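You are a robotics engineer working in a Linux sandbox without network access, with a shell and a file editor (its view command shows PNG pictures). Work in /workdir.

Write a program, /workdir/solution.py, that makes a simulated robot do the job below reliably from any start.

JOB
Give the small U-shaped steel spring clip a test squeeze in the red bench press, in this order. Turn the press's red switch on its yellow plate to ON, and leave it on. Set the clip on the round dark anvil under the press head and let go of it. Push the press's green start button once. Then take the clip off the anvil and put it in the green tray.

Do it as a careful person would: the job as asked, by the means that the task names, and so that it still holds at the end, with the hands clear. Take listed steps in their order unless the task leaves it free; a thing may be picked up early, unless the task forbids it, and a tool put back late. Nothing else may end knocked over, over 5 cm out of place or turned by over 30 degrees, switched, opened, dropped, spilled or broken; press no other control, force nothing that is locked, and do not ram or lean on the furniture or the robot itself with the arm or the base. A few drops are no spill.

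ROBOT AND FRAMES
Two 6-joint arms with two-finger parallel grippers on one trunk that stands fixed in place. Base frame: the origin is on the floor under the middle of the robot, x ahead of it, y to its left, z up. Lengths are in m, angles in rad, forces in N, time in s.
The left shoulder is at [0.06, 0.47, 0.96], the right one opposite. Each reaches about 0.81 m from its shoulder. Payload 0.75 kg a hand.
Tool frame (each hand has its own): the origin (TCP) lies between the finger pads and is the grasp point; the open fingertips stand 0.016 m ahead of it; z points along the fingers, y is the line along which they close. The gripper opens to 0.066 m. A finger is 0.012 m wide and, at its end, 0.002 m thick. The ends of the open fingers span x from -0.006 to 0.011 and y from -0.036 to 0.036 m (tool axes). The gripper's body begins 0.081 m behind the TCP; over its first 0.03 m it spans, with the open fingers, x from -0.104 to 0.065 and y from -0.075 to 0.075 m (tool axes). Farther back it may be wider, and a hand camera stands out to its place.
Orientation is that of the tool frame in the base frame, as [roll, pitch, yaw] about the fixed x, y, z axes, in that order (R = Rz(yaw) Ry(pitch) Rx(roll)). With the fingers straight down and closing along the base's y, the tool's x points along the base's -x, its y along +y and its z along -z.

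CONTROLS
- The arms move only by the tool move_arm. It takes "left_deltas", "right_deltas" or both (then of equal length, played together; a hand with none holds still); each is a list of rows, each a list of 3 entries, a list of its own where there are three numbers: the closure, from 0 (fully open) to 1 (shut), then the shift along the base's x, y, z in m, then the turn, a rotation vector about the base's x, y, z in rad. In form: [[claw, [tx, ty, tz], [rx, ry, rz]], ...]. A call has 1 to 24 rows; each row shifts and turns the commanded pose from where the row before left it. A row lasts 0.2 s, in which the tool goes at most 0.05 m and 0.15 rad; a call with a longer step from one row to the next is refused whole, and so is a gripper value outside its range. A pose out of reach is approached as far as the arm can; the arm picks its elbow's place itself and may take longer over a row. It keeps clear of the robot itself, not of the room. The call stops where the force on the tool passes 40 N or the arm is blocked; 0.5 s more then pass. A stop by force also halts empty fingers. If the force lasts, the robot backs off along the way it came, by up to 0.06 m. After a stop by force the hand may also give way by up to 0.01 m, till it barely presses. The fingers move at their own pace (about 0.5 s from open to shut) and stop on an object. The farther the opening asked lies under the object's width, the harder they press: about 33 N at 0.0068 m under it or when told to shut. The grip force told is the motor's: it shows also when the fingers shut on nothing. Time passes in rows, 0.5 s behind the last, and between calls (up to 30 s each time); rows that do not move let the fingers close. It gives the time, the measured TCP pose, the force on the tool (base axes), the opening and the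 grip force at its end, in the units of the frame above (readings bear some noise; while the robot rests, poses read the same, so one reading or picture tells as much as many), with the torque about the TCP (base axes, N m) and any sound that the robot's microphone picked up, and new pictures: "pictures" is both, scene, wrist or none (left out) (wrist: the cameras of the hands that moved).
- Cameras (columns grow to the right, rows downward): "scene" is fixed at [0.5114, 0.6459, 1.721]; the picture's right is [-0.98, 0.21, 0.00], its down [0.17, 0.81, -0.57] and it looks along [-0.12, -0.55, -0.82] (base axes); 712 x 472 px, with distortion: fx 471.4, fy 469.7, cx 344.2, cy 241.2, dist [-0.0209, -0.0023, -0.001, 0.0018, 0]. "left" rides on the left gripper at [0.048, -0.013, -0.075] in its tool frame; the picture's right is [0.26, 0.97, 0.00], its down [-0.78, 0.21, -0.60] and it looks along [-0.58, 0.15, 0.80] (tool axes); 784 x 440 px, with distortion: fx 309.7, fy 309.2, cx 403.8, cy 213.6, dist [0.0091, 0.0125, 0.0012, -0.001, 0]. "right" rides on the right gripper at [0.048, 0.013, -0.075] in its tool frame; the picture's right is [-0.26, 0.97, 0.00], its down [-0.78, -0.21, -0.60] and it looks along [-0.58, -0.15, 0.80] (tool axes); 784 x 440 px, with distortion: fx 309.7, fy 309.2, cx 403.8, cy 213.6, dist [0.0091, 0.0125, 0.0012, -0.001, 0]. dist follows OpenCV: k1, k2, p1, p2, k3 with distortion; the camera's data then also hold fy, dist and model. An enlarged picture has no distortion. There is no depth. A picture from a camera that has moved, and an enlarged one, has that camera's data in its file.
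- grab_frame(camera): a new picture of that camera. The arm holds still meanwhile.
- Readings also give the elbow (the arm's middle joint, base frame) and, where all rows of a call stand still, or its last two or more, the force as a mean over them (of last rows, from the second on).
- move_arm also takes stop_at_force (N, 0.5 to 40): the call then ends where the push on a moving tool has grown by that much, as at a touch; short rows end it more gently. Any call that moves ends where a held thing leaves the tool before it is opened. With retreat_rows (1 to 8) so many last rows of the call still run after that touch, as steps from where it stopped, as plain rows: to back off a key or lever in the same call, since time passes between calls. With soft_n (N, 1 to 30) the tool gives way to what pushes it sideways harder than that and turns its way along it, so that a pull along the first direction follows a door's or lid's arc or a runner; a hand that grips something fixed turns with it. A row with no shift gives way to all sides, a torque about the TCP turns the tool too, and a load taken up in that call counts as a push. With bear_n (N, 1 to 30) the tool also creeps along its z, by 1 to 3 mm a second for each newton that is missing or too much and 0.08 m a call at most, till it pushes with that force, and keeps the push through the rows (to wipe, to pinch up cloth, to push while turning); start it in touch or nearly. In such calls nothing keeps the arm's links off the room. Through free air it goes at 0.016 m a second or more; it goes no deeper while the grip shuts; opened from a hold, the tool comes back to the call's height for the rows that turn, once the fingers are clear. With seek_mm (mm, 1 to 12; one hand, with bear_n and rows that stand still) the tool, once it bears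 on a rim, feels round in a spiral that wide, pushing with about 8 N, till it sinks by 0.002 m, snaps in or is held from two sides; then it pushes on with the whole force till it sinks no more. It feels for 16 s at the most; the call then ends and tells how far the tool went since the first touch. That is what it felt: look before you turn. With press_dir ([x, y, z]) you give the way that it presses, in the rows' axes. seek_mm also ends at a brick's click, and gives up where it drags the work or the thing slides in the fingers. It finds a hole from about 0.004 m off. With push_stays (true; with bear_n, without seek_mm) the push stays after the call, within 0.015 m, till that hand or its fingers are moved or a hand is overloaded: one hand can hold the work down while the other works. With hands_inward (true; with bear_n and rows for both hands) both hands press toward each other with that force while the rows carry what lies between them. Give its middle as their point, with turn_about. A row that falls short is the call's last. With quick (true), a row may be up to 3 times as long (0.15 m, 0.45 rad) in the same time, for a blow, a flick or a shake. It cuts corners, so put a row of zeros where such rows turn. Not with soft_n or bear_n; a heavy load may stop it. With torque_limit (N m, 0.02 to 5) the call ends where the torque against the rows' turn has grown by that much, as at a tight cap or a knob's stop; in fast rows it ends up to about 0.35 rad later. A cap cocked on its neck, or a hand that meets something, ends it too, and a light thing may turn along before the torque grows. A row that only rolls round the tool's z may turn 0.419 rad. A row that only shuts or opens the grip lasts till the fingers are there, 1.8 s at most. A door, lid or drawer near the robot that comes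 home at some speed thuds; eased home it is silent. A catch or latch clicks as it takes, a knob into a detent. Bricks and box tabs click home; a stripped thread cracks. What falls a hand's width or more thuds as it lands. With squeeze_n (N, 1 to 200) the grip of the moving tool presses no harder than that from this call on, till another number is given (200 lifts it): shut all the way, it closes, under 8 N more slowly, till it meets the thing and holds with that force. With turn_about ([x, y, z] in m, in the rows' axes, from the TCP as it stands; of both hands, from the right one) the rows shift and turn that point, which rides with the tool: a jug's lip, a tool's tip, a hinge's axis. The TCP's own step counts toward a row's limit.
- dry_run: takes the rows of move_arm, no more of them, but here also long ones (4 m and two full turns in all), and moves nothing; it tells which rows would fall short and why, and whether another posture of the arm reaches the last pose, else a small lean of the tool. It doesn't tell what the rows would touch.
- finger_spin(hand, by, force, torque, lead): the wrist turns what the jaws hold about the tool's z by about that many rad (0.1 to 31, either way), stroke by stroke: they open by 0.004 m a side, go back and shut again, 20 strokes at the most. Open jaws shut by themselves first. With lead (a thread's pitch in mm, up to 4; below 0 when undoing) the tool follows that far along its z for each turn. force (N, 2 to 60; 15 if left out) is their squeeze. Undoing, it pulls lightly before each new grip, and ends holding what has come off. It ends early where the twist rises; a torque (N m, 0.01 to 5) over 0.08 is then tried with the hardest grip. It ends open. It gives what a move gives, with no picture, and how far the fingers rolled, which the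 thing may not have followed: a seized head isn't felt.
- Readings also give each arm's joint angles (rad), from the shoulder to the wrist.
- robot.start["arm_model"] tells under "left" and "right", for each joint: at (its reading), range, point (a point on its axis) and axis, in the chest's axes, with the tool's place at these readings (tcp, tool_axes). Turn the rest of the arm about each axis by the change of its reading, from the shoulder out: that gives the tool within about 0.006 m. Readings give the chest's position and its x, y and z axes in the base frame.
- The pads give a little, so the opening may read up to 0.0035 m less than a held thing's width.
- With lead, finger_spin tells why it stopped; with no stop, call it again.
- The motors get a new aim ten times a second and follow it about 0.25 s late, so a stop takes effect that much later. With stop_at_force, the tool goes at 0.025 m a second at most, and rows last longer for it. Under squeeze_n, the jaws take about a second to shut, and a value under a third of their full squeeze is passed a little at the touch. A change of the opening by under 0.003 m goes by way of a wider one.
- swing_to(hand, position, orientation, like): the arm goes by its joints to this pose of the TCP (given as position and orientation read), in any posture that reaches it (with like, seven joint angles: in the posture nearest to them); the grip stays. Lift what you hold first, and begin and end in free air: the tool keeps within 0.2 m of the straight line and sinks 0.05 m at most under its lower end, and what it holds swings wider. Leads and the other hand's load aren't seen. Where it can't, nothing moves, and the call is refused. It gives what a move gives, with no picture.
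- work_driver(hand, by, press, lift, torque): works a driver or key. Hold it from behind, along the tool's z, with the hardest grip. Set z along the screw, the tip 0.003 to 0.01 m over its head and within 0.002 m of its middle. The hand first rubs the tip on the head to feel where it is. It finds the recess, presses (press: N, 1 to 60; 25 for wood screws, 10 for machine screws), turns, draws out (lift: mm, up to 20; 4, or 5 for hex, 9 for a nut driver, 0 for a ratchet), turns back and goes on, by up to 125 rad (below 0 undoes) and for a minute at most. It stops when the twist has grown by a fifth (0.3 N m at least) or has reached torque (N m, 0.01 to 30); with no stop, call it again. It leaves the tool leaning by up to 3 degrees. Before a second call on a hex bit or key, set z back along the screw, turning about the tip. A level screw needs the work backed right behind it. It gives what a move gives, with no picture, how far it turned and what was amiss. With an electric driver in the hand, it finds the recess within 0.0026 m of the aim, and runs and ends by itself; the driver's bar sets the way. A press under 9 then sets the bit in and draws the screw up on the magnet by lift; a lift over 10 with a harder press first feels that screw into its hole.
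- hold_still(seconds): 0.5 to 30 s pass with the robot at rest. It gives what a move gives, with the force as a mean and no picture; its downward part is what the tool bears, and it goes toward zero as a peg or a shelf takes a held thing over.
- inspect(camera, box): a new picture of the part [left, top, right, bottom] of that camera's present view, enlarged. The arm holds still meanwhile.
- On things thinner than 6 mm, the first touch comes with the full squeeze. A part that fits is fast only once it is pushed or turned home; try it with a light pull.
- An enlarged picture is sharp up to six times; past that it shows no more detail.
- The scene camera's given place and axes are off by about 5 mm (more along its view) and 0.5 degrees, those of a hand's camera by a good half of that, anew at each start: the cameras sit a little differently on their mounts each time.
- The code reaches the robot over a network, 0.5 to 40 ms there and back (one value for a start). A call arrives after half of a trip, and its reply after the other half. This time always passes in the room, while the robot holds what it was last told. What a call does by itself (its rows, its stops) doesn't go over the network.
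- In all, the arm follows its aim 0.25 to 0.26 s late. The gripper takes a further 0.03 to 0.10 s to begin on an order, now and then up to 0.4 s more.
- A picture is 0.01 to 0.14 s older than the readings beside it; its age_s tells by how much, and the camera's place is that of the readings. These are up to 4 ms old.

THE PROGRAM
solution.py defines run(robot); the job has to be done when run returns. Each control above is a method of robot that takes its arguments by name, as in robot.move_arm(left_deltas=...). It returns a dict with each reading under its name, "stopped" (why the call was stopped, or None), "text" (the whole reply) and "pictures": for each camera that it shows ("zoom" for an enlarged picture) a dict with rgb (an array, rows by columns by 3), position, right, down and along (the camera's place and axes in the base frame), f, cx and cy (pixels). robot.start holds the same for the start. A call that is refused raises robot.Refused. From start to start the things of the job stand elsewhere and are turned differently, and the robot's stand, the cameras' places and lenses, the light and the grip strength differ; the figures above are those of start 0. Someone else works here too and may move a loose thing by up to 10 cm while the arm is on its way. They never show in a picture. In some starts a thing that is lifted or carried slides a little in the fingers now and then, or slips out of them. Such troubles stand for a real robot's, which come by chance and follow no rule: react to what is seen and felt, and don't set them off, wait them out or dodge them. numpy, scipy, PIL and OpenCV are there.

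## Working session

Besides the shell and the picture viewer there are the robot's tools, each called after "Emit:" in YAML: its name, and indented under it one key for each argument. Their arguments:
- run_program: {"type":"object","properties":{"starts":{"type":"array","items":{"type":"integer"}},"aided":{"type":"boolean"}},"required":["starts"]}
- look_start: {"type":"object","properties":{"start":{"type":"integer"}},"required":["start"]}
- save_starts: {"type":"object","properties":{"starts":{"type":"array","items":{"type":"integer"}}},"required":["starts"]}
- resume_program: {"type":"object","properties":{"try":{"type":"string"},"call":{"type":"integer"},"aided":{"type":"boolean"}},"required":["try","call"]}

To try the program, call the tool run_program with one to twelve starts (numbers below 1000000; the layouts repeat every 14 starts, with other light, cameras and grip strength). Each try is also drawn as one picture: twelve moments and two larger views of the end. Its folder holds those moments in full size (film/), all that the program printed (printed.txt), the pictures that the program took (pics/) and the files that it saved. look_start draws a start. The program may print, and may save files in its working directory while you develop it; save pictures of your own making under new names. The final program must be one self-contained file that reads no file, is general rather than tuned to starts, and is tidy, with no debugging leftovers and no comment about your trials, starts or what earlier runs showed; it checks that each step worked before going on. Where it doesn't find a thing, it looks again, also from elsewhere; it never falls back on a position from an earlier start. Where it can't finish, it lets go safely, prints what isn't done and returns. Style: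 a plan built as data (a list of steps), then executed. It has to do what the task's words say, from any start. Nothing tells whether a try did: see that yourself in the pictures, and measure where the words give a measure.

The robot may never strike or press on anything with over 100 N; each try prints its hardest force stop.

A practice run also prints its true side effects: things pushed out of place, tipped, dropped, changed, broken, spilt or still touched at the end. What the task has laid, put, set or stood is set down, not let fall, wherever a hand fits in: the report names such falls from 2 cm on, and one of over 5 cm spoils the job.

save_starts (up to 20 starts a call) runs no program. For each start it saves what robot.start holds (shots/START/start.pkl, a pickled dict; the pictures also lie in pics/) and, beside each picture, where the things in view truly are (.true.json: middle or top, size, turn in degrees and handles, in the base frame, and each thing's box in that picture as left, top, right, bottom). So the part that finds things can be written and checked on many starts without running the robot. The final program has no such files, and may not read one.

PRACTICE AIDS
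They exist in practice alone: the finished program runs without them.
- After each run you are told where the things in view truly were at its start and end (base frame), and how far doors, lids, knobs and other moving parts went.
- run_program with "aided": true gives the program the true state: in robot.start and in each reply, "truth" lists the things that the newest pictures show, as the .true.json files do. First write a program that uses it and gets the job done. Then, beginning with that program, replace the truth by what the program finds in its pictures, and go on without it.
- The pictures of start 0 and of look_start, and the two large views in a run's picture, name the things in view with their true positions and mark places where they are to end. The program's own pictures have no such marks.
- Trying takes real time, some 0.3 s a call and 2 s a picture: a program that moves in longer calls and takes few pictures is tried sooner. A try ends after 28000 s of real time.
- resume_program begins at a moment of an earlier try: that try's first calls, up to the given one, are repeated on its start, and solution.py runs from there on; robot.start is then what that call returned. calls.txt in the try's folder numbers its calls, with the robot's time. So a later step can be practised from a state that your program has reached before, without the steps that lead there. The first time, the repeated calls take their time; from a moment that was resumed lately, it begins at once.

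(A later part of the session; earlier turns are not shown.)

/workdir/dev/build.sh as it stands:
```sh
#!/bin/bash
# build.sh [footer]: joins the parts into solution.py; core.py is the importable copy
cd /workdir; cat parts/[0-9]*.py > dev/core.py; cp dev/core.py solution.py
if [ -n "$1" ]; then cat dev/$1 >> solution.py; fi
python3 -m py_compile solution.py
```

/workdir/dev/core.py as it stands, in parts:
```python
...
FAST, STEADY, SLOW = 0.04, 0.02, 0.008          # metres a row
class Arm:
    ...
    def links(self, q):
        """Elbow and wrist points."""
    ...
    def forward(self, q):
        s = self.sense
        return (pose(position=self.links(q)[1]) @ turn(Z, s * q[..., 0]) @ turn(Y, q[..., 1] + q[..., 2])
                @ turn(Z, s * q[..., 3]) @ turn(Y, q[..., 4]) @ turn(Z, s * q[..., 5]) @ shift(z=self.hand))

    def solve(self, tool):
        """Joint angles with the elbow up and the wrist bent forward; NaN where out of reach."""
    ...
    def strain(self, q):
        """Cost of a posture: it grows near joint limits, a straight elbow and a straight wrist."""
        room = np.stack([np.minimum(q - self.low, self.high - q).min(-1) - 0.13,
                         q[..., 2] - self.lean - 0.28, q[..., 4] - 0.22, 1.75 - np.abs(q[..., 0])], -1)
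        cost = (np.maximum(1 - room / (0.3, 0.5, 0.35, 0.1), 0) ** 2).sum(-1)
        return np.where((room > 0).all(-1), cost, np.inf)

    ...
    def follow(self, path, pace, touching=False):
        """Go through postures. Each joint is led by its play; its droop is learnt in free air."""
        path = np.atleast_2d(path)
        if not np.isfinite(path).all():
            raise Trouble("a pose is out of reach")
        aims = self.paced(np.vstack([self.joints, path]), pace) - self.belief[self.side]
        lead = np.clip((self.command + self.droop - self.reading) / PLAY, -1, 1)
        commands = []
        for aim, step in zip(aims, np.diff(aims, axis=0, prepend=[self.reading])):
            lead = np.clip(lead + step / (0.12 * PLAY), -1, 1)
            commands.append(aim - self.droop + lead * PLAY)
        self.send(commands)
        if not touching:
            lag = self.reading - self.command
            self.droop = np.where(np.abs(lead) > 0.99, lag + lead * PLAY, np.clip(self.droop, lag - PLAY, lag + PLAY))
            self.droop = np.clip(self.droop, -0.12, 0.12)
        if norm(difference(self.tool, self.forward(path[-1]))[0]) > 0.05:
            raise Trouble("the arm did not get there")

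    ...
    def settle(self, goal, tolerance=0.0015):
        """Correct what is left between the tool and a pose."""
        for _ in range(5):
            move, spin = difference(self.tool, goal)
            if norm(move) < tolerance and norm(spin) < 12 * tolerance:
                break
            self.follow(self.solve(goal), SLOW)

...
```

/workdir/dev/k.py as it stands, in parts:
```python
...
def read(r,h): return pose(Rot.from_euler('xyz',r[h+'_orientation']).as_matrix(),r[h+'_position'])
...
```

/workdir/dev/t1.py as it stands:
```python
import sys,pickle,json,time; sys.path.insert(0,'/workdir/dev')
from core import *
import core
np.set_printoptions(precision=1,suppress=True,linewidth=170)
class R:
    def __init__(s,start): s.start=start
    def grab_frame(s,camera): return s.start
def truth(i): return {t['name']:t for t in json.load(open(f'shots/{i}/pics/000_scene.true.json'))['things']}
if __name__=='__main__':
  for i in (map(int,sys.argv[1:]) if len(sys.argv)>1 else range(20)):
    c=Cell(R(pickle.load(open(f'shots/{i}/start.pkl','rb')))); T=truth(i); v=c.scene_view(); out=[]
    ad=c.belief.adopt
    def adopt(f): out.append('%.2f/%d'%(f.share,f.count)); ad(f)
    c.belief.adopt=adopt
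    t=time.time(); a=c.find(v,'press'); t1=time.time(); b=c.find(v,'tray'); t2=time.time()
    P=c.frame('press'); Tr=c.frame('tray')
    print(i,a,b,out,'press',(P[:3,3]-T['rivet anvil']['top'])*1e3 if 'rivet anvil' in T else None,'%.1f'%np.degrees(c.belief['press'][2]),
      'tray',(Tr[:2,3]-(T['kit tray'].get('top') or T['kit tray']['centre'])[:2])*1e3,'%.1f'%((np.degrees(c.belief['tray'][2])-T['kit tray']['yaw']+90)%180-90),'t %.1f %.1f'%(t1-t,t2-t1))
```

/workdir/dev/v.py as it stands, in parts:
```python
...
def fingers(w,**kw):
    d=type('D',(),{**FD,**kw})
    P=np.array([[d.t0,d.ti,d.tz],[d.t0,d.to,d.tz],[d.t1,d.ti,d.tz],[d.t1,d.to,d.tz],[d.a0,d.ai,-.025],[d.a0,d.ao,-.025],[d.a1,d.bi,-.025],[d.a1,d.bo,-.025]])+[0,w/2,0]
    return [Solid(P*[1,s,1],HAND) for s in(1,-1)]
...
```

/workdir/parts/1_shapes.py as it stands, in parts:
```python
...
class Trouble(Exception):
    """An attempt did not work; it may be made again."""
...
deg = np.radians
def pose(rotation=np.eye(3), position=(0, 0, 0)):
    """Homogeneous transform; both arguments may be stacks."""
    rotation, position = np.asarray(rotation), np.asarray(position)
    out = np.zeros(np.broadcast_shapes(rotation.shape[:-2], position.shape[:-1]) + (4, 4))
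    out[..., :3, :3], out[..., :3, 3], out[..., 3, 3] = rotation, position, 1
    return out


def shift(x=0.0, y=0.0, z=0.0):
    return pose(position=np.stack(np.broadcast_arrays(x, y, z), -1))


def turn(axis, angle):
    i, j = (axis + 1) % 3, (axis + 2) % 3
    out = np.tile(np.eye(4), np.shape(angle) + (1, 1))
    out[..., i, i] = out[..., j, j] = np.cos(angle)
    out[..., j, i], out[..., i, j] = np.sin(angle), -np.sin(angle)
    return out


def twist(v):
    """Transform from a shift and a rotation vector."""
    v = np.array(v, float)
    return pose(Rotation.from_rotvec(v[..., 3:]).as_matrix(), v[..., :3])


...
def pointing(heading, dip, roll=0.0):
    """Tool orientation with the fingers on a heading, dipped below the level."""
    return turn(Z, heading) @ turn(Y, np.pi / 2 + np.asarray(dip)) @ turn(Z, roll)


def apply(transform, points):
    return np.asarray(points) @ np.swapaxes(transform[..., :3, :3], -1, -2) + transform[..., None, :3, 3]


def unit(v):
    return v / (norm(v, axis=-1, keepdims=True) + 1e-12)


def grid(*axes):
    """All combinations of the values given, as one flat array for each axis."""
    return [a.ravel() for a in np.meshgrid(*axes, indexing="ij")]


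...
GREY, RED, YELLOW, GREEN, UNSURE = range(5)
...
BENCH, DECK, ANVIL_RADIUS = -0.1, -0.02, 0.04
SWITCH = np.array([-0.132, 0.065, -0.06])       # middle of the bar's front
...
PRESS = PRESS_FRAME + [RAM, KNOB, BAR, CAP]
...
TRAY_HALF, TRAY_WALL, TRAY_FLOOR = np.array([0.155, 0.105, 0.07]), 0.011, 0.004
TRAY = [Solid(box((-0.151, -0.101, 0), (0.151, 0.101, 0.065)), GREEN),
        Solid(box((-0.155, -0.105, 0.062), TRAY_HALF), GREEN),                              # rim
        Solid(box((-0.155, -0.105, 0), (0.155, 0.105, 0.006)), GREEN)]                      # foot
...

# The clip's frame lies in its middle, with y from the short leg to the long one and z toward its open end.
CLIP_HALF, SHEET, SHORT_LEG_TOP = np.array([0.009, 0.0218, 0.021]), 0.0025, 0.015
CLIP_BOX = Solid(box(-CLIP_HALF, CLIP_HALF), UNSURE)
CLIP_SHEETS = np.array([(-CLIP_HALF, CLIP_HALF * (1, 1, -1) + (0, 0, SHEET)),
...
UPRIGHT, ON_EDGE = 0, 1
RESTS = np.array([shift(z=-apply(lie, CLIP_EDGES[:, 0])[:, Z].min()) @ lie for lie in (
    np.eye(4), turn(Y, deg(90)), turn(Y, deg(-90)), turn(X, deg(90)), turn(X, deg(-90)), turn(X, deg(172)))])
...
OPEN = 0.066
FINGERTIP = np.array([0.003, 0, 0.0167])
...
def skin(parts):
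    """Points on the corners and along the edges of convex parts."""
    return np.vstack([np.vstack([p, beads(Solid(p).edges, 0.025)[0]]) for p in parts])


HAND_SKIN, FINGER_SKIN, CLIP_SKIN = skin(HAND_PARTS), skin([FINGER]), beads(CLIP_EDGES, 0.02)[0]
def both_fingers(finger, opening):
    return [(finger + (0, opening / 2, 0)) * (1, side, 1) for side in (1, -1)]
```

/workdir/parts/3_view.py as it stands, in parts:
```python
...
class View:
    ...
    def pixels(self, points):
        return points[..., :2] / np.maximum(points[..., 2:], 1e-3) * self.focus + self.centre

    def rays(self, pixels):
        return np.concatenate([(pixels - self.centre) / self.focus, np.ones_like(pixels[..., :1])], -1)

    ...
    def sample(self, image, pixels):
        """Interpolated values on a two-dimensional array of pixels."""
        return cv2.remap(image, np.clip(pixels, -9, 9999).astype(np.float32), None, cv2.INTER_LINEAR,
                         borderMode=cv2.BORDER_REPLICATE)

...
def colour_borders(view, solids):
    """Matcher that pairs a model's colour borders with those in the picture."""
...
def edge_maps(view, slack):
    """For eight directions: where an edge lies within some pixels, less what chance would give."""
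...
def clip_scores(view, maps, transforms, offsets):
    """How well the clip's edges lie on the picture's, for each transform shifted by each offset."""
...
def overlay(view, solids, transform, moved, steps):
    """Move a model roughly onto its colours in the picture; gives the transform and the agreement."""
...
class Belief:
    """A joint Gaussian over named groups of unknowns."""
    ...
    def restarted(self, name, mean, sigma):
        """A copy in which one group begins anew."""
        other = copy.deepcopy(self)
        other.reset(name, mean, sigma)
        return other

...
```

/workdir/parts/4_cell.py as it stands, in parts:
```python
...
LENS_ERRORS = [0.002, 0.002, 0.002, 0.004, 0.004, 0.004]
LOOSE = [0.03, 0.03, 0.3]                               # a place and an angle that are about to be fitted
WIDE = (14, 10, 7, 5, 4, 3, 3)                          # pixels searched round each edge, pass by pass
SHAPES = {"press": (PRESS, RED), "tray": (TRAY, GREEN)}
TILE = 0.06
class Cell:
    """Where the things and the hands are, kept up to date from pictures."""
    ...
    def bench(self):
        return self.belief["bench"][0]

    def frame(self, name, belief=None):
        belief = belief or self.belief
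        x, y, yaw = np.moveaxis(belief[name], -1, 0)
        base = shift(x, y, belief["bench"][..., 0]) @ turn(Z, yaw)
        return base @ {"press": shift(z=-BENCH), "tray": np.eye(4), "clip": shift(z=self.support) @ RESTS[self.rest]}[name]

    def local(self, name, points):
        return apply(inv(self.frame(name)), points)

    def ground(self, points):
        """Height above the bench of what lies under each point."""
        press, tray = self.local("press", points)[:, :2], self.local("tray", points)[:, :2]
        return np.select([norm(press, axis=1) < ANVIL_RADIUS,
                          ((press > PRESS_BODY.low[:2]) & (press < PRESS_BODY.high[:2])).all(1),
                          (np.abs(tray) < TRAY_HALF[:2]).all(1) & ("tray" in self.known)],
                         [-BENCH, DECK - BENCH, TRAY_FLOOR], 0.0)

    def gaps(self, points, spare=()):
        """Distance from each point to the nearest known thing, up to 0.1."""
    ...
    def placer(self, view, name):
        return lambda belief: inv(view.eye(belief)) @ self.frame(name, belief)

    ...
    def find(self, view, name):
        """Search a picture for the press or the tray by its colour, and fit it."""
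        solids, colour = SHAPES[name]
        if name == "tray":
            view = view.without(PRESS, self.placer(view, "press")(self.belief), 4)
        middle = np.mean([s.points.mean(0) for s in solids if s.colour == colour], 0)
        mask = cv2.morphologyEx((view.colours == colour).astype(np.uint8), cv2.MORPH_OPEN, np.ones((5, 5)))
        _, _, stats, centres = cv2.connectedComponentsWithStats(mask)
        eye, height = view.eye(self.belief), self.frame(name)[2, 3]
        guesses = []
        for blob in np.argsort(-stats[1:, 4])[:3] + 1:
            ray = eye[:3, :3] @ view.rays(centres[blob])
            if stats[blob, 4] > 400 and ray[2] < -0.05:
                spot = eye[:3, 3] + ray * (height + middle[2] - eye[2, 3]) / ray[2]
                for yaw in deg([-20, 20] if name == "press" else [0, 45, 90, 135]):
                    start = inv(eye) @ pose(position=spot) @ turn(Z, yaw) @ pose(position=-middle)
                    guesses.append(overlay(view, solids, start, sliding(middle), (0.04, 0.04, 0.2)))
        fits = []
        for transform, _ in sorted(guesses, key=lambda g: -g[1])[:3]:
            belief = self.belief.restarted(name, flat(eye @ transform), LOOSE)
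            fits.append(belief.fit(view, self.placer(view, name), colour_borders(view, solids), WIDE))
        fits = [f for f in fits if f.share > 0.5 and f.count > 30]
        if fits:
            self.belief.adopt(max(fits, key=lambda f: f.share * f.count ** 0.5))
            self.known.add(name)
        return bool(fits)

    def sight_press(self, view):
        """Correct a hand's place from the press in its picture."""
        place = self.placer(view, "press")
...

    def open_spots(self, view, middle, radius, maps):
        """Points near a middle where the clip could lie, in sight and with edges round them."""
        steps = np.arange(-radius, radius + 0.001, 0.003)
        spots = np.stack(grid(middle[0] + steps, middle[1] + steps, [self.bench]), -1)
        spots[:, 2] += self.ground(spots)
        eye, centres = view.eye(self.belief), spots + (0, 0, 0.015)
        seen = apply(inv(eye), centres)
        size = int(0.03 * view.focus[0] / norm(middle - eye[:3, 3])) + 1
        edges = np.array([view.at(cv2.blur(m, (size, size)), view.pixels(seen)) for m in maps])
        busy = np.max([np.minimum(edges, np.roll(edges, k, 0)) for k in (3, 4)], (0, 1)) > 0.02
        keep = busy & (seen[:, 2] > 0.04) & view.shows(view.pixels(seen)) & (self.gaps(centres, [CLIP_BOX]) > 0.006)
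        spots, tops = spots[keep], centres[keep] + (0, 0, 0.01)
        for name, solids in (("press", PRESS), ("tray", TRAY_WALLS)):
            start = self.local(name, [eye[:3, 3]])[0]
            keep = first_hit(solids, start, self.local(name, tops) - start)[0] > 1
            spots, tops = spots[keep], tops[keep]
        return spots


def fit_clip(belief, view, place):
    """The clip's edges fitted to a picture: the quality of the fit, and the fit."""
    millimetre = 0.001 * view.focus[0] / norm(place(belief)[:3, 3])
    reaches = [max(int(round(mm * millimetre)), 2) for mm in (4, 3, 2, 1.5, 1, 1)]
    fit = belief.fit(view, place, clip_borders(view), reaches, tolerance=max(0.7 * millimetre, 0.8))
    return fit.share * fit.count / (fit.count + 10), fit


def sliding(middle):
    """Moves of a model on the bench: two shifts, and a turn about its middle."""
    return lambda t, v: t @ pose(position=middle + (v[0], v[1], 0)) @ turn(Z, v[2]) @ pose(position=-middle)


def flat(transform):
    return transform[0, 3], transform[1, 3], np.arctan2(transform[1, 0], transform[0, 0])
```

```bash
cd /workdir; python3 - <<'E'
p='parts/4_cell.py'; s=open(p).read()
a=s.index("        guesses = []\n        for blob in"); b=s.index("        fits = [f for f in fits if f.share > 0.5")
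s=s[:a]+'''        fits = []
        for blob in np.argsort(-stats[1:, 4])[:3] + 1:
            ray = eye[:3, :3] @ view.rays(centres[blob])
            if stats[blob, 4] < 400 or ray[2] > -0.05:
                continue
            spot = eye[:3, 3] + ray * (height + middle[2] - eye[2, 3]) / ray[2]
            starts = inv(eye) @ pose(position=spot) @ turn(Z, deg(yaws)) @ pose(position=-middle)
            for start in starts:
                transform = overlay(view, solids, start, sliding(middle), (0.04, 0.04, 0.2))[0]
                belief = self.belief.restarted(name, flat(eye @ transform), LOOSE)
                fits.append(belief.fit(view, self.placer(view, name), colour_borders(view, solids), WIDE))
'''+s[b:]
s=s.replace("solids, colour = SHAPES[name]","solids, colour, yaws = SHAPES[name]")
s=s.replace('SHAPES = {"press": (PRESS, RED), "tray": (TRAY, GREEN)}','SHAPES = {"press": (PRESS, RED, [-20, 20]), "tray": (TRAY, GREEN, [0, 45, 90, 135])}     # and angles to try')
s=s.replace('''    def open_spots(''','''    def sight_held(self, arm, view):
        """Find how the clip sits between the fingers, in which it may have slid and tilted."""
        pitch, across = deg(np.arange(-48, 49, 6)), np.arange(-0.018, 0.019, 0.002)
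        offsets = np.stack(grid(across, [0], across), -1)
        maps = edge_maps(view, 0.002 * view.focus[0] / norm(view.tool[:3, 3]))
        scores = clip_scores(view, maps, view.tool @ turn(Y, pitch) @ arm.held, offsets @ view.tool[:3, :3].T)
        guesses = [(*offsets[scores[i].argmax()], 0, pitch[i], 0) for i in np.argsort(-scores.max(1))[:4]]
        unknown = Belief(slide=HELD_ERRORS)
        quality, fit = max((fit_clip(unknown.restarted("slide", guess, HELD_ERRORS), view,
                                     lambda b: view.tool @ twist(b["slide"]) @ arm.held)
                            for guess in [np.zeros(6)] + guesses), key=lambda f: f[0])
        self.quality = quality
        if quality > 0.5:
            arm.held = twist(fit.mean) @ arm.held
        return quality > 0.5

    def open_spots(''')
s=s.replace('''LOOSE = [''','''HELD_ERRORS = [0.01, 0.0005, 0.01, 0.002, 0.2, 0.002]
LOOSE = [''')
s=s.replace('''    # The clip

''','''    def switch_angle(self, view):
        """The angle of the white mark on the switch's bar, or None."""
        angle, radius = deg(np.arange(-70, 71, 2)), np.linspace(0.006, 0.015, 8)
        place = self.placer(view, "press")(self.belief)
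        whiteness = view.smooth.min(2)
        scores = []
        for dy, dz in zip(*grid(*[np.arange(-0.002, 0.0021, 0.001)] * 2)):
            marks = place @ pose(position=SWITCH + (0, dy, dz)) @ turn(X, angle)
            mark, left, right = (view.sample(whiteness, view.pixels(apply(marks, np.stack(grid([0], [y], radius), -1))))
                                 for y in (0, 0.003, -0.003))
            scores.append((mark - np.maximum(left, right)).mean(1))
        scores = np.max(scores, 0)
        self.quality = scores.max()
        return angle[scores.argmax()] if scores.max() > 15 else None

    # The clip

''')
open(p,'w').write(s)
p='parts/1_shapes.py'; s=open(p).read()
s=s.replace("0.025)[0]]) for p in parts])","0.016)[0]]) for p in parts])")
open(p,'w').write(s)
E
cat > parts/5_plan.py <<'E'
# ---------------------------------------------------------------- choosing poses, grips and paths

STANDOFF, LIFT = 0.07, 0.006
DETOURS = [(0, 0), (0, 0.05), (0, 0.12), (0, 0.2), (0.06, 0.02), (0.1, 0.1), (0.18, 0.16)]     # back, up
TRANSFER_COST = 3.0
Grip = namedtuple("Grip", "tool width cost")    # the tool's pose in the clip's frame


def tip_at(depth):
    """Puts the fingertips so far past the origin."""
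    return pose(position=(0, 0, depth) - FINGERTIP)


def all_grips():
    """Across both legs, deep or shallow; or across the edges of one leg."""
    angle, roll = grid(deg(np.arange(5, 360, 10)), [0, np.pi])
    around = turn(Y, angle) @ turn(Z, roll)
    kinds = [(shift(z=0.008) @ around @ tip_at(0.009), 2 * CLIP_HALF[Y], 0),
             (around @ tip_at(0.004), 2 * CLIP_HALF[Y], 1)]
    kinds += [(shift(y=y, z=0.004) @ turn(Z, deg(90)) @ around @ tip_at(0.01), 2 * CLIP_HALF[X], 1.5)
              for y in (0.02, -0.02)]
    return Grip(np.vstack([k[0] for k in kinds]), *np.repeat([k[1:] for k in kinds], len(angle), 0).T)


GRIPS = all_grips()


def backed(tool, distance=STANDOFF):
    """A pose just off the ground and back along the fingers."""
    return shift(z=LIFT) @ tool @ shift(z=-distance)


def clearance(cell, arm, q, opening, spare=(), held=None):
    """The least gap between the things and an arm in each of some postures."""
    tool, (elbow, wrist) = arm.forward(q), arm.links(q)
    limbs = [elbow + t * (wrist - elbow) for t in (0.4, 0.6, 0.8, 1)] + [wrist + 0.04 * tool[..., :3, 2]]
    small = np.vstack(both_fingers(FINGER_SKIN, opening) + ([] if held is None else [apply(held, CLIP_SKIN)]))
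    return np.min([cell.gaps(np.stack(limbs, -2), spare).min(-1) - 0.038,
                   cell.gaps(apply(tool, HAND_SKIN), spare).min(-1),
                   cell.gaps(apply(tool, small), spare).min(-1) + 0.004], 0)


def pose_costs(cell, arm, tools, opening, spare=(), room=0.012):
    """Cost of going through each of some runs of poses: awkward postures and tight gaps count."""
    q = arm.solve(tools)
    cost = arm.strain(q).max(1) + 0.05 * (q[:, 0, 3] ** 2 + q[:, 0, 5] ** 2)
    cost[~(np.abs(np.diff(q, axis=1)) < 1).all((1, 2))] = np.inf
    for stage in range(q.shape[1]):
        left = np.flatnonzero(np.isfinite(cost))
        for part in np.array_split(left, len(left) // 2000 + 1) if len(left) else ():
            gap = clearance(cell, arm, q[part, stage], opening, spare)
            cost[part] += np.where(gap > room * 0.45, (room / np.maximum(gap, 1e-3)) ** 2 / q.shape[1], np.inf)
    return cost


def cheapest(costs, what):
    if not np.isfinite(costs).any():
        raise Trouble(f"there is no way to {what}")
    return np.unravel_index(np.argmin(costs), np.shape(costs))


def travel(cell, arm, goal):
    """Go to a pose through free air; a held clip stays low and over the bench."""
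    def detours(q):
        tool = arm.forward(q)
        inward = unit((arm.shoulder - tool[:3, 3]) * (1, 1, 0))
        others = arm.solve(pose(position=[back * inward + (0, 0, up) for back, up in DETOURS[1:]]) @ tool)
        return [q, *others[np.isfinite(arm.strain(others))]]
    start, end = arm.joints, arm.solve(goal)
    if not np.isfinite(end).all():
        raise Trouble("a pose is out of reach")
    paths = np.array([(start, a, b, end) for a in detours(start) for b in detours(end)])
    q = np.linspace(paths[:, :-1], paths[:, 1:], 20, axis=2)
    gap = clearance(cell, arm, q, arm.opening, held=arm.held)
    risk = (0.04 / np.maximum(gap, 0.002)) ** 2
    points = arm.forward(q)[..., :3, 3]
    if arm.held is not None:
        risk += 10 * (points[..., 2] - cell.bench) + 200 * np.maximum(-0.15 - cell.local("press", points)[..., 0], 0)
    cost = (norm(np.diff(paths, axis=1), axis=2) * (1 + risk.mean(2))).sum(1)
    cost[gap.min((1, 2)) < min(0.012, gap[0, 0, 0] - 0.002, gap[0, -1, -1] - 0.002)] = np.inf
    best, = cheapest(cost, f"move the {arm.side} arm there")
    for stop, room in zip(paths[best, 1:], gap[best].min(1)):
        if np.abs(stop - arm.joints).max() > 0.005:
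            arm.follow(stop, FAST if room > 0.035 and arm.held is None else STEADY)
    arm.settle(goal, 0.004)


def viewpoints(cell, arm, target, distance, dip):
    """Poses from which a hand's camera sees a point, dipped about so much, and their costs."""
    heading, dips, roll, far = grid(deg(np.arange(-90, 91, 15)), deg(np.arange(20, 101, 10)), [0, np.pi], [1, 1.4, 2])
    tools = pose(position=target) @ pointing(heading, dips, roll) @ shift(0.2 * (distance * far - 0.1), 0, -distance * far)
    cost = pose_costs(cell, arm, tools[:, None], OPEN, room=0.05) + (dips - dip) ** 2 + 0.3 * heading ** 2 + far
    sight = np.linspace(target, (tools @ inv(arm.lens))[:, :3, 3], 20)[2:]
    return tools, cost + 5 * (cell.gaps(sight, [CLIP_BOX]).min(0) < 0)


def placements(spots, rests):
    """Poses of the clip lying on each spot in each of some ways, turned all round."""
    spot, yaw, rest = grid(np.arange(len(spots)), deg(np.arange(0, 360, 15)), rests)
    return pose(position=spots[spot]) @ turn(Z, yaw) @ RESTS[rest]


def free_spots(cell):
    """Clear spots on the bench beside the press, where the clip can be set down and gripped anew."""
    side = np.sign(cell.local("press", [cell.frame("tray")[:3, 3]])[0, Y])
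    spots = apply(cell.frame("press"), np.stack(grid([-0.12, -0.04], side * np.arange(0.2, 0.45, 0.06), [BENCH]), -1))
    gap = cell.gaps(spots + (0, 0, 0.06), [CLIP_BOX])
    return spots[(gap > 0.045) & (cell.ground(spots) == 0)][:6]


def grip_costs(cell, arm, places):
    """Cost of holding the clip by each grip at each place."""
    tools = places[:, None] @ GRIPS.tool
    cost = np.full(tools.shape[:2], np.inf)
    under_ram = (norm(cell.local("press", places[:, :3, 3])[:, :2], axis=1) < 0.02) & (places[:, Z, Z] > 0.9)
    for width in set(GRIPS.width):
        keep = (tools[..., Z, Z] < -0.3) & (np.abs(tools[..., Z, Y]) < 0.2) & (GRIPS.width == width)
        if width < 2 * CLIP_HALF[Y]:
            keep[under_ram] = False             # only the gap between the legs may pass under the ram
        runs = np.stack([tools[keep], backed(tools[keep], 0.025), backed(tools[keep])], 1)
        cost[keep] = pose_costs(cell, arm, runs, wide_for(width), [CLIP_BOX])
    return cost + GRIPS.cost / 2


def wide_for(width):
    return min(width + 0.024, OPEN)


def next_transfer(cell, targets, surcharge):
    """The arm, grip and place that begin the cheapest chain of transfers from where the clip is to a target."""
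    rests = [UPRIGHT] if cell.rest == UPRIGHT else sorted({UPRIGHT, ON_EDGE, cell.rest})
    places = np.vstack([cell.frame("clip")[None], targets, placements(free_spots(cell), rests)])
    costs = np.array([grip_costs(cell, arm, places) for arm in cell.arms])
    to_go = np.full(len(places), np.inf)
    to_go[1:len(targets) + 1] = surcharge
    for _ in range(4):
        onward = (costs + to_go[:, None]).min(1, keepdims=True)
        to_go[len(targets) + 1:] = (costs + onward).min((0, 2))[len(targets) + 1:] + TRANSFER_COST
    total = costs[:, :1] + costs + to_go[:, None]
    arm, place, grip = cheapest(total, "move the clip on from where it lies")
    cell.total = total.min()
    return cell.arms[arm], Grip(*(a[grip] for a in GRIPS)), places[place]


E
dev/build.sh; cat > dev/t5.py <<'E'
from t1 import *
def truecell(i):
    c=Cell(R(pickle.load(open(f'shots/{i}/start.pkl','rb')))); T=truth(i)
    a=T['rivet anvil']['top'] if 'rivet anvil' in T else np.array(T['rivet snap']['centre']); t=T['kit tray']; p=t.get('top') or t['centre']; u=T['u-shaped spacer']
    c.belief['press'][:]=a[0],a[1],0; c.belief['tray'][:]=p[0],p[1],deg(t['yaw']); c.belief['clip'][:]=*u['centre'][:2],deg(u['yaw']); c.known={'press','tray','clip'}
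    return c
def desc(c,arm,g,P):
    o=[]
    for F in (c.frame('clip'),P):
        T=F@g.tool; q=arm.solve(T); o.append('(%.2f,%.2f) h%4.0f d%3.0f %s s%.1f c%2.0f'%(T[0,3],T[1,3],np.degrees(np.arctan2(T[1,2],T[0,2])),np.degrees(np.arcsin(-T[2,2])),'F' if T[2,0]>0 else 'U',arm.strain(q),1e3*clearance(c,arm,q,wide_for(g.width),[CLIP_BOX])))
    return f'{arm.side[0]} w{g.width*1e3:.0f} k{g.cost} '+' -> '.join(o)+' tot %.1f'%c.total
def setclip(c,P):
    c.rest=int(np.argmax(RESTS[:,2,:3]@P[2,:3])); F=P@inv(RESTS[c.rest]); c.belief['clip'][:]=flat(F); c.support=F[2,3]-c.bench
if __name__=='__main__':
  for i in (map(int,sys.argv[1:]) if len(sys.argv)>1 else range(14)):
    c=truecell(i); print('start',i,c.belief['press'][:2]*100,len(free_spots(c)))
    anv=placements(c.frame('press')[None,:3,3],[UPRIGHT])
    tr=placements(apply(c.frame('tray'),np.stack(grid([-0.08,0,0.08],[-0.035,0.035],[TRAY_FLOOR]),-1)),[UPRIGHT])
    for tg in (anv,tr):
        for k in range(5):
            t=time.time()
            try: arm,g,P=next_transfer(c,tg,0)
            except Trouble as e: print('  ',e); setclip(c,tg[0]); break
            print('  ',desc(c,arm,g,P),'t %.1f'%(time.time()-t)); setclip(c,P)
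            if (np.abs(tg-P).max((1,2))<1e-6).any(): break
E
export OMP_NUM_THREADS=1; python3 dev/t5.py
```

```text
start 0 [ 51. -17.] 6
   l w44 k0.0 (0.45,0.05) h -83 d 75 U s0.0 c23 -> (0.39,0.03) h  -0 d 75 U s0.0 c23 tot 4.8 t 7.3
   r w44 k0.0 (0.38,0.03) h  -0 d 25 U s0.0 c11 -> (0.51,-0.18) h  90 d 25 U s0.0 c11 tot 1.5 t 8.5
   r w44 k0.0 (0.51,-0.18) h  90 d 25 U s0.0 c11 -> (0.38,0.03) h  -0 d 25 U s0.0 c11 tot 4.8 t 9.2
   l w44 k0.0 (0.39,0.03) h  -0 d 65 U s0.0 c23 -> (0.67,0.29) h -15 d 65 U s0.0 c27 tot 0.3 t 8.9
start 1 [41. -2.] 6
   l w44 k0.0 (0.33,0.19) h-140 d 25 U s0.0 c11 -> (0.40,-0.02) h  -0 d 25 U s0.0 c11 tot 1.5 t 8.7
   l w44 k0.0 (0.40,-0.02) h  -0 d 25 U s0.0 c11 -> (0.58,0.44) h -75 d 25 U s0.0 c12 tot 1.6 t 9.2
start 2 [ 51. -12.] 6
   r w44 k0.0 (0.36,0.21) h  48 d 25 U s1.0 c11 -> (0.51,-0.13) h  90 d 25 U s0.0 c11 tot 2.3 t 7.8
   r w44 k0.0 (0.51,-0.13) h  90 d 25 U s0.0 c11 -> (0.38,0.08) h  15 d 25 U s0.0 c11 tot 4.8 t 11.7
   l w44 k0.0 (0.39,0.08) h  15 d 85 U s0.0 c24 -> (0.58,0.44) h  15 d 85 U s0.0 c28 tot 0.3 t 12.0
start 3 [51. -7.] 6
   l w44 k0.0 (0.52,0.21) h  17 d 25 U s0.0 c11 -> (0.51,-0.06) h -90 d 25 U s0.4 c11 tot 1.9 t 9.1
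   l w44 k0.0 (0.51,-0.06) h -90 d 25 U s0.4 c11 -> (0.79,0.49) h  30 d 25 U s0.9 c 9 tot 3.7 t 9.8
start 4 [ 41. -22.] 6
   l w44 k0.0 (0.38,0.01) h -67 d 75 U s0.0 c23 -> (0.29,0.16) h -75 d 75 U s0.0 c23 tot 4.8 t 12.1
   r w44 k0.0 (0.29,0.15) h 105 d 25 U s0.0 c11 -> (0.41,-0.23) h  90 d 25 U s0.0 c11 tot 1.6 t 11.8
   r w44 k0.0 (0.41,-0.23) h  90 d 25 U s0.0 c11 -> (0.29,0.15) h 105 d 25 U s0.0 c11 tot 4.8 t 14.9
   l w44 k0.0 (0.29,0.16) h -75 d 75 U s0.0 c23 -> (0.58,0.22) h -60 d 75 U s0.0 c27 tot 0.3 t 15.3
start 5 [ 61. -22.] 6
   l w44 k0.0 (0.53,0.15) h-107 d 55 U s0.0 c23 -> (0.49,0.04) h  15 d 55 U s0.1 c23 tot 5.1 t 5.0
   r w44 k0.0 (0.48,0.04) h  15 d 25 U s0.0 c11 -> (0.61,-0.23) h  90 d 25 U s0.0 c11 tot 1.5 t 4.7
   r w44 k0.0 (0.61,-0.23) h  90 d 25 U s0.0 c11 -> (0.49,0.10) h  30 d 25 U s0.2 c11 tot 7.6 t 5.1
   l w44 k0.0 (0.48,0.10) h  30 d 65 F s0.0 c23 -> (0.70,0.29) h -30 d 65 F s1.1 c 7 tot 3.0 t 5.2
start 6 [51. -7.] 6
   l w44 k0.0 (0.36,0.13) h -99 d 25 U s0.0 c11 -> (0.51,-0.06) h -90 d 25 U s0.4 c11 tot 1.9 t 9.6
   r w44 k0.0 (0.51,-0.08) h  90 d 25 U s0.0 c11 -> (0.39,0.13) h  30 d 25 U s0.0 c11 tot 5.4 t 9.7
   l w44 k0.0 (0.39,0.13) h  30 d 45 U s0.0 c23 -> (0.74,0.27) h   0 d 45 U s0.4 c25 tot 0.9 t 9.0
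start 7 [ 51. -22.] 6
   l w18 k1.5 (0.54,-0.05) h -20 d 35 U s0.2 c13 -> (0.40,0.00) h-105 d 35 U s0.0 c19 tot 7.2 t 8.4
   r w44 k0.0 (0.38,-0.02) h -15 d 25 U s0.0 c11 -> (0.51,-0.23) h  90 d 25 U s0.0 c11 tot 1.5 t 8.7
   r w44 k0.0 (0.51,-0.23) h  90 d 25 U s0.0 c11 -> (0.38,-0.02) h -15 d 25 U s0.0 c11 tot 4.8 t 10.0
   l w44 k0.0 (0.39,-0.02) h -15 d 65 U s0.0 c23 -> (0.63,0.26) h -60 d 65 U s0.0 c27 tot 0.3 t 10.5
start 8 [56. -7.] 6
   l w44 k0.0 (0.46,0.22) h 179 d 85 F s0.0 c24 -> (0.44,0.13) h-150 d 85 F s0.0 c24 tot 4.9 t 7.7
   r w44 k0.0 (0.44,0.13) h  30 d 25 U s0.2 c11 -> (0.56,-0.08) h  90 d 25 U s0.0 c11 tot 1.6 t 7.7
   r w44 k0.0 (0.56,-0.08) h  90 d 25 U s0.0 c11 -> (0.44,0.13) h  30 d 25 U s0.2 c11 tot 4.9 t 11.3
   l w44 k0.0 (0.44,0.13) h  30 d 85 U s0.0 c24 -> (0.57,0.50) h -30 d 85 U s0.0 c28 tot 0.3 t 11.9
start 9 [ 51. -12.] 6
   l w44 k0.0 (0.46,0.08) h -48 d 75 U s0.0 c23 -> (0.39,0.08) h  15 d 75 U s0.0 c23 tot 4.8 t 9.1
   r w44 k0.0 (0.38,0.08) h  15 d 25 U s0.0 c11 -> (0.51,-0.13) h  90 d 25 U s0.0 c11 tot 1.5 t 9.2
   r w44 k0.0 (0.51,-0.13) h  90 d 25 U s0.0 c11 -> (0.38,0.08) h  15 d 25 U s0.0 c11 tot 5.2 t 8.2
   l w44 k0.0 (0.39,0.08) h  15 d 45 U s0.0 c23 -> (0.75,0.35) h  -0 d 45 U s0.2 c24 tot 0.7 t 8.6
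start 10 [ 51. -22.] 6
   l w44 k0.0 (0.38,0.18) h -69 d 85 U s0.0 c24 -> (0.39,0.04) h   0 d 85 U s0.0 c24 tot 4.8 t 7.9
   r w44 k0.0 (0.38,0.04) h   0 d 25 U s0.0 c11 -> (0.51,-0.23) h  90 d 25 U s0.0 c11 tot 1.5 t 8.0
   r w44 k0.0 (0.51,-0.23) h  90 d 25 U s0.0 c11 -> (0.38,-0.02) h -15 d 25 U s0.0 c11 tot 6.5 t 7.3
   l w44 k0.0 (0.39,-0.02) h -15 d 65 U s0.0 c23 -> (0.68,0.34) h -60 d 65 U s1.0 c 9 tot 2.0 t 7.3
start 11 [ 51. -17.] 6
   l w44 k0.0 (0.56,0.15) h -26 d 75 U s0.0 c23 -> (0.39,0.03) h   0 d 75 U s0.0 c23 tot 4.8 t 7.7
   r w44 k0.0 (0.38,0.03) h   0 d 25 U s0.0 c11 -> (0.51,-0.18) h  90 d 25 U s0.0 c11 tot 1.5 t 7.8
   r w44 k0.0 (0.51,-0.18) h  90 d 25 U s0.0 c11 -> (0.38,0.03) h   0 d 25 U s0.0 c11 tot 6.0 t 7.9
   l w44 k0.0 (0.39,0.03) h   0 d 65 U s0.0 c23 -> (0.69,0.35) h  15 d 65 U s0.2 c 7 tot 1.5 t 8.0
start 12 [ 51. -22.] 3
   there is no way to move the clip on from where it lies
   r w44 k0.0 (0.50,-0.22) h   0 d 25 U s0.0 c11 -> (0.38,-0.02) h -15 d 25 U s0.0 c11 tot 4.8 t 8.9
   l w44 k0.0 (0.39,-0.02) h -15 d 65 U s0.0 c23 -> (0.57,0.18) h -30 d 65 U s0.0 c27 tot 0.3 t 8.9
start 13 [ 51. -12.] 6
   l w44 k0.0 (0.36,0.17) h  64 d 85 F s0.0 c24 -> (0.39,0.08) h-165 d 85 F s0.0 c24 tot 4.9 t 5.2
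   r w44 k0.0 (0.38,0.08) h  15 d 25 U s0.0 c11 -> (0.51,-0.13) h  90 d 25 U s0.0 c11 tot 1.5 t 4.9
   r w44 k0.0 (0.51,-0.13) h  90 d 25 U s0.0 c11 -> (0.38,0.08) h  15 d 25 U s0.0 c11 tot 4.8 t 6.1
   l w44 k0.0 (0.39,0.08) h  15 d 65 U s0.0 c23 -> (0.67,0.37) h   0 d 65 U s0.0 c27 tot 0.3 t 6.2
```

```bash
cd /workdir; cat > dev/t6.py <<'E'
from t5 import *
i=int(sys.argv[1]); c=truecell(i); F=c.frame('clip')
angle, roll = grid(deg(np.arange(5, 360, 10)), [0, np.pi]); around = turn(Y, angle) @ turn(Z, roll)
kinds={'A66':(shift(z=0.008) @ around @ tip_at(0.009),0.066),'A56':(shift(z=0.008) @ around @ tip_at(0.009),0.056)}
for y in (0.02,-0.02):
    kinds['C%+.2f'%y]=(shift(y=y, z=0.004) @ turn(Z, deg(90)) @ around @ tip_at(0.01),0.04)
    kinds['B%+.2f'%y]=(shift(y=y, z=0.008) @ around @ tip_at(0.009),0.02)
for n,(G,w) in kinds.items():
  for arm in c.arms:
    T=F@G; T=T[T[:,2,2]<-0.3]; runs=np.stack([T,backed(T,0.025),backed(T)],1); q=arm.solve(runs); s=arm.strain(q).max(1); k=np.isfinite(s)
    if not k.any(): continue
    cl=clearance(c,arm,q[k],w,[CLIP_BOX]).min(1); o=np.argsort(-cl)[:4]
    print(n,arm.side,' | '.join('h%4.0f d%3.0f %s s%.1f c%2.0f'%(np.degrees(np.arctan2(t[1,2],t[0,2])),np.degrees(np.arcsin(-t[2,2])),'F' if t[2,0]>0 else 'U',a,1e3*b) for t,a,b in zip(T[k][o],s[k][o],cl[o])))
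arm=c.arms[1]
for h in range(-30,121,15):
    T=c.frame('press')@RESTS[0]@turn(Z,deg(h))@shift(z=0.008)@turn(Y,deg(115))@tip_at(0.009); runs=np.stack([T,backed(T,0.025),backed(T)])
    q=arm.solve(runs); print(h,np.degrees(q[0]).round(),arm.strain(q).round(2).tolist(),clearance(c,arm,q,0.066,[CLIP_BOX])*1e3)
E
python3 dev/t6.py 12; python3 dev/t6.py 7 | head -12;  python3 dev/t6.py 0 | tail -11
```

```text
A66 left h -50 d 45 U s0.1 c-1 | h -50 d 55 U s0.1 c-1
A56 left h -50 d 55 U s0.1 c-1 | h -50 d 45 U s0.1 c-1
C+0.02 right h  40 d 65 U s0.0 c 3 | h  40 d 55 U s0.0 c-2 | h  40 d 45 U s0.4 c-13 | h  40 d 45 F s1.4 c-23
B+0.02 left h -50 d 55 U s0.1 c-5 | h -50 d 45 U s0.1 c-5
C-0.02 right h  40 d 75 U s0.0 c-1 | h  40 d 65 U s0.0 c-8 | h  40 d 45 F s1.3 c-18 | h  40 d 55 U s0.0 c-20
B-0.02 left h -50 d 55 U s0.1 c21 | h -50 d 45 U s0.1 c 8
-30 [ 50.  24.  91. -71.  71. 110.] [0.0, 0.0, 0.0] [ 0.7 19.1 45. ]
-15 [ 48.  17. 104. -79.  55. 111.] [0.0, 0.0, 0.0] [ 2.4 24.5 51. ]
0 [ 44.  10. 113. -91.  39. 113.] [0.0, 0.0, 0.0] [10.6 27.8 51.6]
15 [  37.    6.  119. -112.   21.  123.] [0.32, 0.29, 0.18] [ 2.4 24.5 51. ]
30 [  29.    5.  121.  173.   11. -174.] [inf, inf, inf] [ 0.7 19.1 45. ]
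45 [  20.    7.  118.  108.   23. -121.] [0.21, 0.18, 0.08] [ 0.2 17.9 43.2]
60 [  14.   11.  112.   89.   41. -112.] [0.0, 0.0, 0.0] [ 0.7 19.1 45. ]
75 [  10.   18.  102.   78.   57. -111.] [0.0, 0.0, 0.0] [ 2.4 24.5 51. ]
90 [   8.   25.   90.   70.   73. -110.] [0.0, 0.0, 0.0] [10.6 27.8 51.6]
105 [   8.   34.   74.   64.   88. -110.] [0.0, 0.0, 0.0] [ 2.4 24.3 49.5]
120 [   9.   45.   54.   61.  104. -108.] [0.03, 0.25, 1.47] [-8.6 11.  34.7]
A66 right h  70 d 35 U s0.0 c-36 | h  70 d 25 U s0.0 c-39 | h  70 d 35 F s0.0 c-40 | h  70 d 65 U s0.7 c-40
A56 right h  70 d 35 U s0.0 c-36 | h  70 d 25 U s0.0 c-39 | h  70 d 35 F s0.0 c-40 | h  70 d 65 U s0.7 c-40
C+0.02 left h -20 d 35 U s0.2 c13 | h -20 d 45 U s0.9 c13 | h -20 d 45 F s0.7 c12 | h -20 d 25 U s0.2 c 7
C+0.02 right h -20 d 35 U s0.7 c13 | h -20 d 45 U s0.9 c13 | h -20 d 45 F s0.8 c12 | h -20 d 25 U s0.7 c 7
B+0.02 right h  70 d 65 F s0.1 c-27 | h  70 d 65 U s0.2 c-28 | h  70 d 45 U s0.0 c-33 | h  70 d 35 U s0.0 c-36
C-0.02 left h -20 d 25 U s1.1 c 0 | h -20 d 25 F s1.0 c-29
C-0.02 right h -20 d 25 U s1.2 c 0 | h -20 d 35 U s1.4 c-0 | h -20 d 35 F s1.3 c-4 | h -20 d 25 F s1.2 c-29
B-0.02 right h  70 d 45 U s0.0 c-36 | h  70 d 35 U s0.0 c-36 | h  70 d 45 F s0.0 c-37 | h  70 d 25 U s0.0 c-39
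-30 [ 50.  24.  91. -71.  71. 110.] [0.0, 0.0, 0.0] [ 0.7 19.1 45. ]
-15 [ 48.  17. 104. -79.  55. 111.] [0.0, 0.0, 0.0] [ 2.4 24.5 51. ]
0 [ 44.  10. 113. -91.  39. 113.] [0.0, 0.0, 0.0] [10.6 27.8 51.6]
15 [  37.    6.  119. -112.   21.  123.] [0.32, 0.29, 0.18] [ 2.4 24.5 51. ]
-30 [ 54.  31.  79. -68.  76. 107.] [0.0, 0.0, 0.0] [ 0.7 19.1 45. ]
-15 [ 52.  23.  93. -75.  60. 107.] [0.0, 0.0, 0.0] [ 2.4 24.5 51. ]
0 [ 49.  16. 104. -85.  43. 109.] [0.0, 0.0, 0.0] [10.6 27.8 51.6]
15 [  43.   11.  112. -101.   26.  114.] [0.12, 0.08, 0.02] [ 2.4 24.5 51. ]
30 [  36.    9.  115. -150.   10.  153.] [inf, inf, inf] [ 0.7 19.1 45. ]
45 [  28.   10.  114.  115.   17. -124.] [0.59, 0.58, 0.47] [ 0.2 17.9 43.2]
60 [  21.   13.  108.   91.   35. -111.] [0.0, 0.0, 0.0] [ 0.7 19.1 45. ]
75 [  17.   19.   99.   79.   52. -108.] [0.0, 0.0, 0.0] [ 2.4 24.5 51. ]
90 [  14.   27.   87.   71.   68. -107.] [0.0, 0.0, 0.0] [10.6 27.8 51.6]
105 [  14.   36.   71.   66.   84. -106.] [0.0, 0.0, 0.0] [ 2.4 24.3 49.5]
120 [  14.   48.   49.   63.  101. -103.] [0.08, 0.28, inf] [-8.6 11.  34.7]
```

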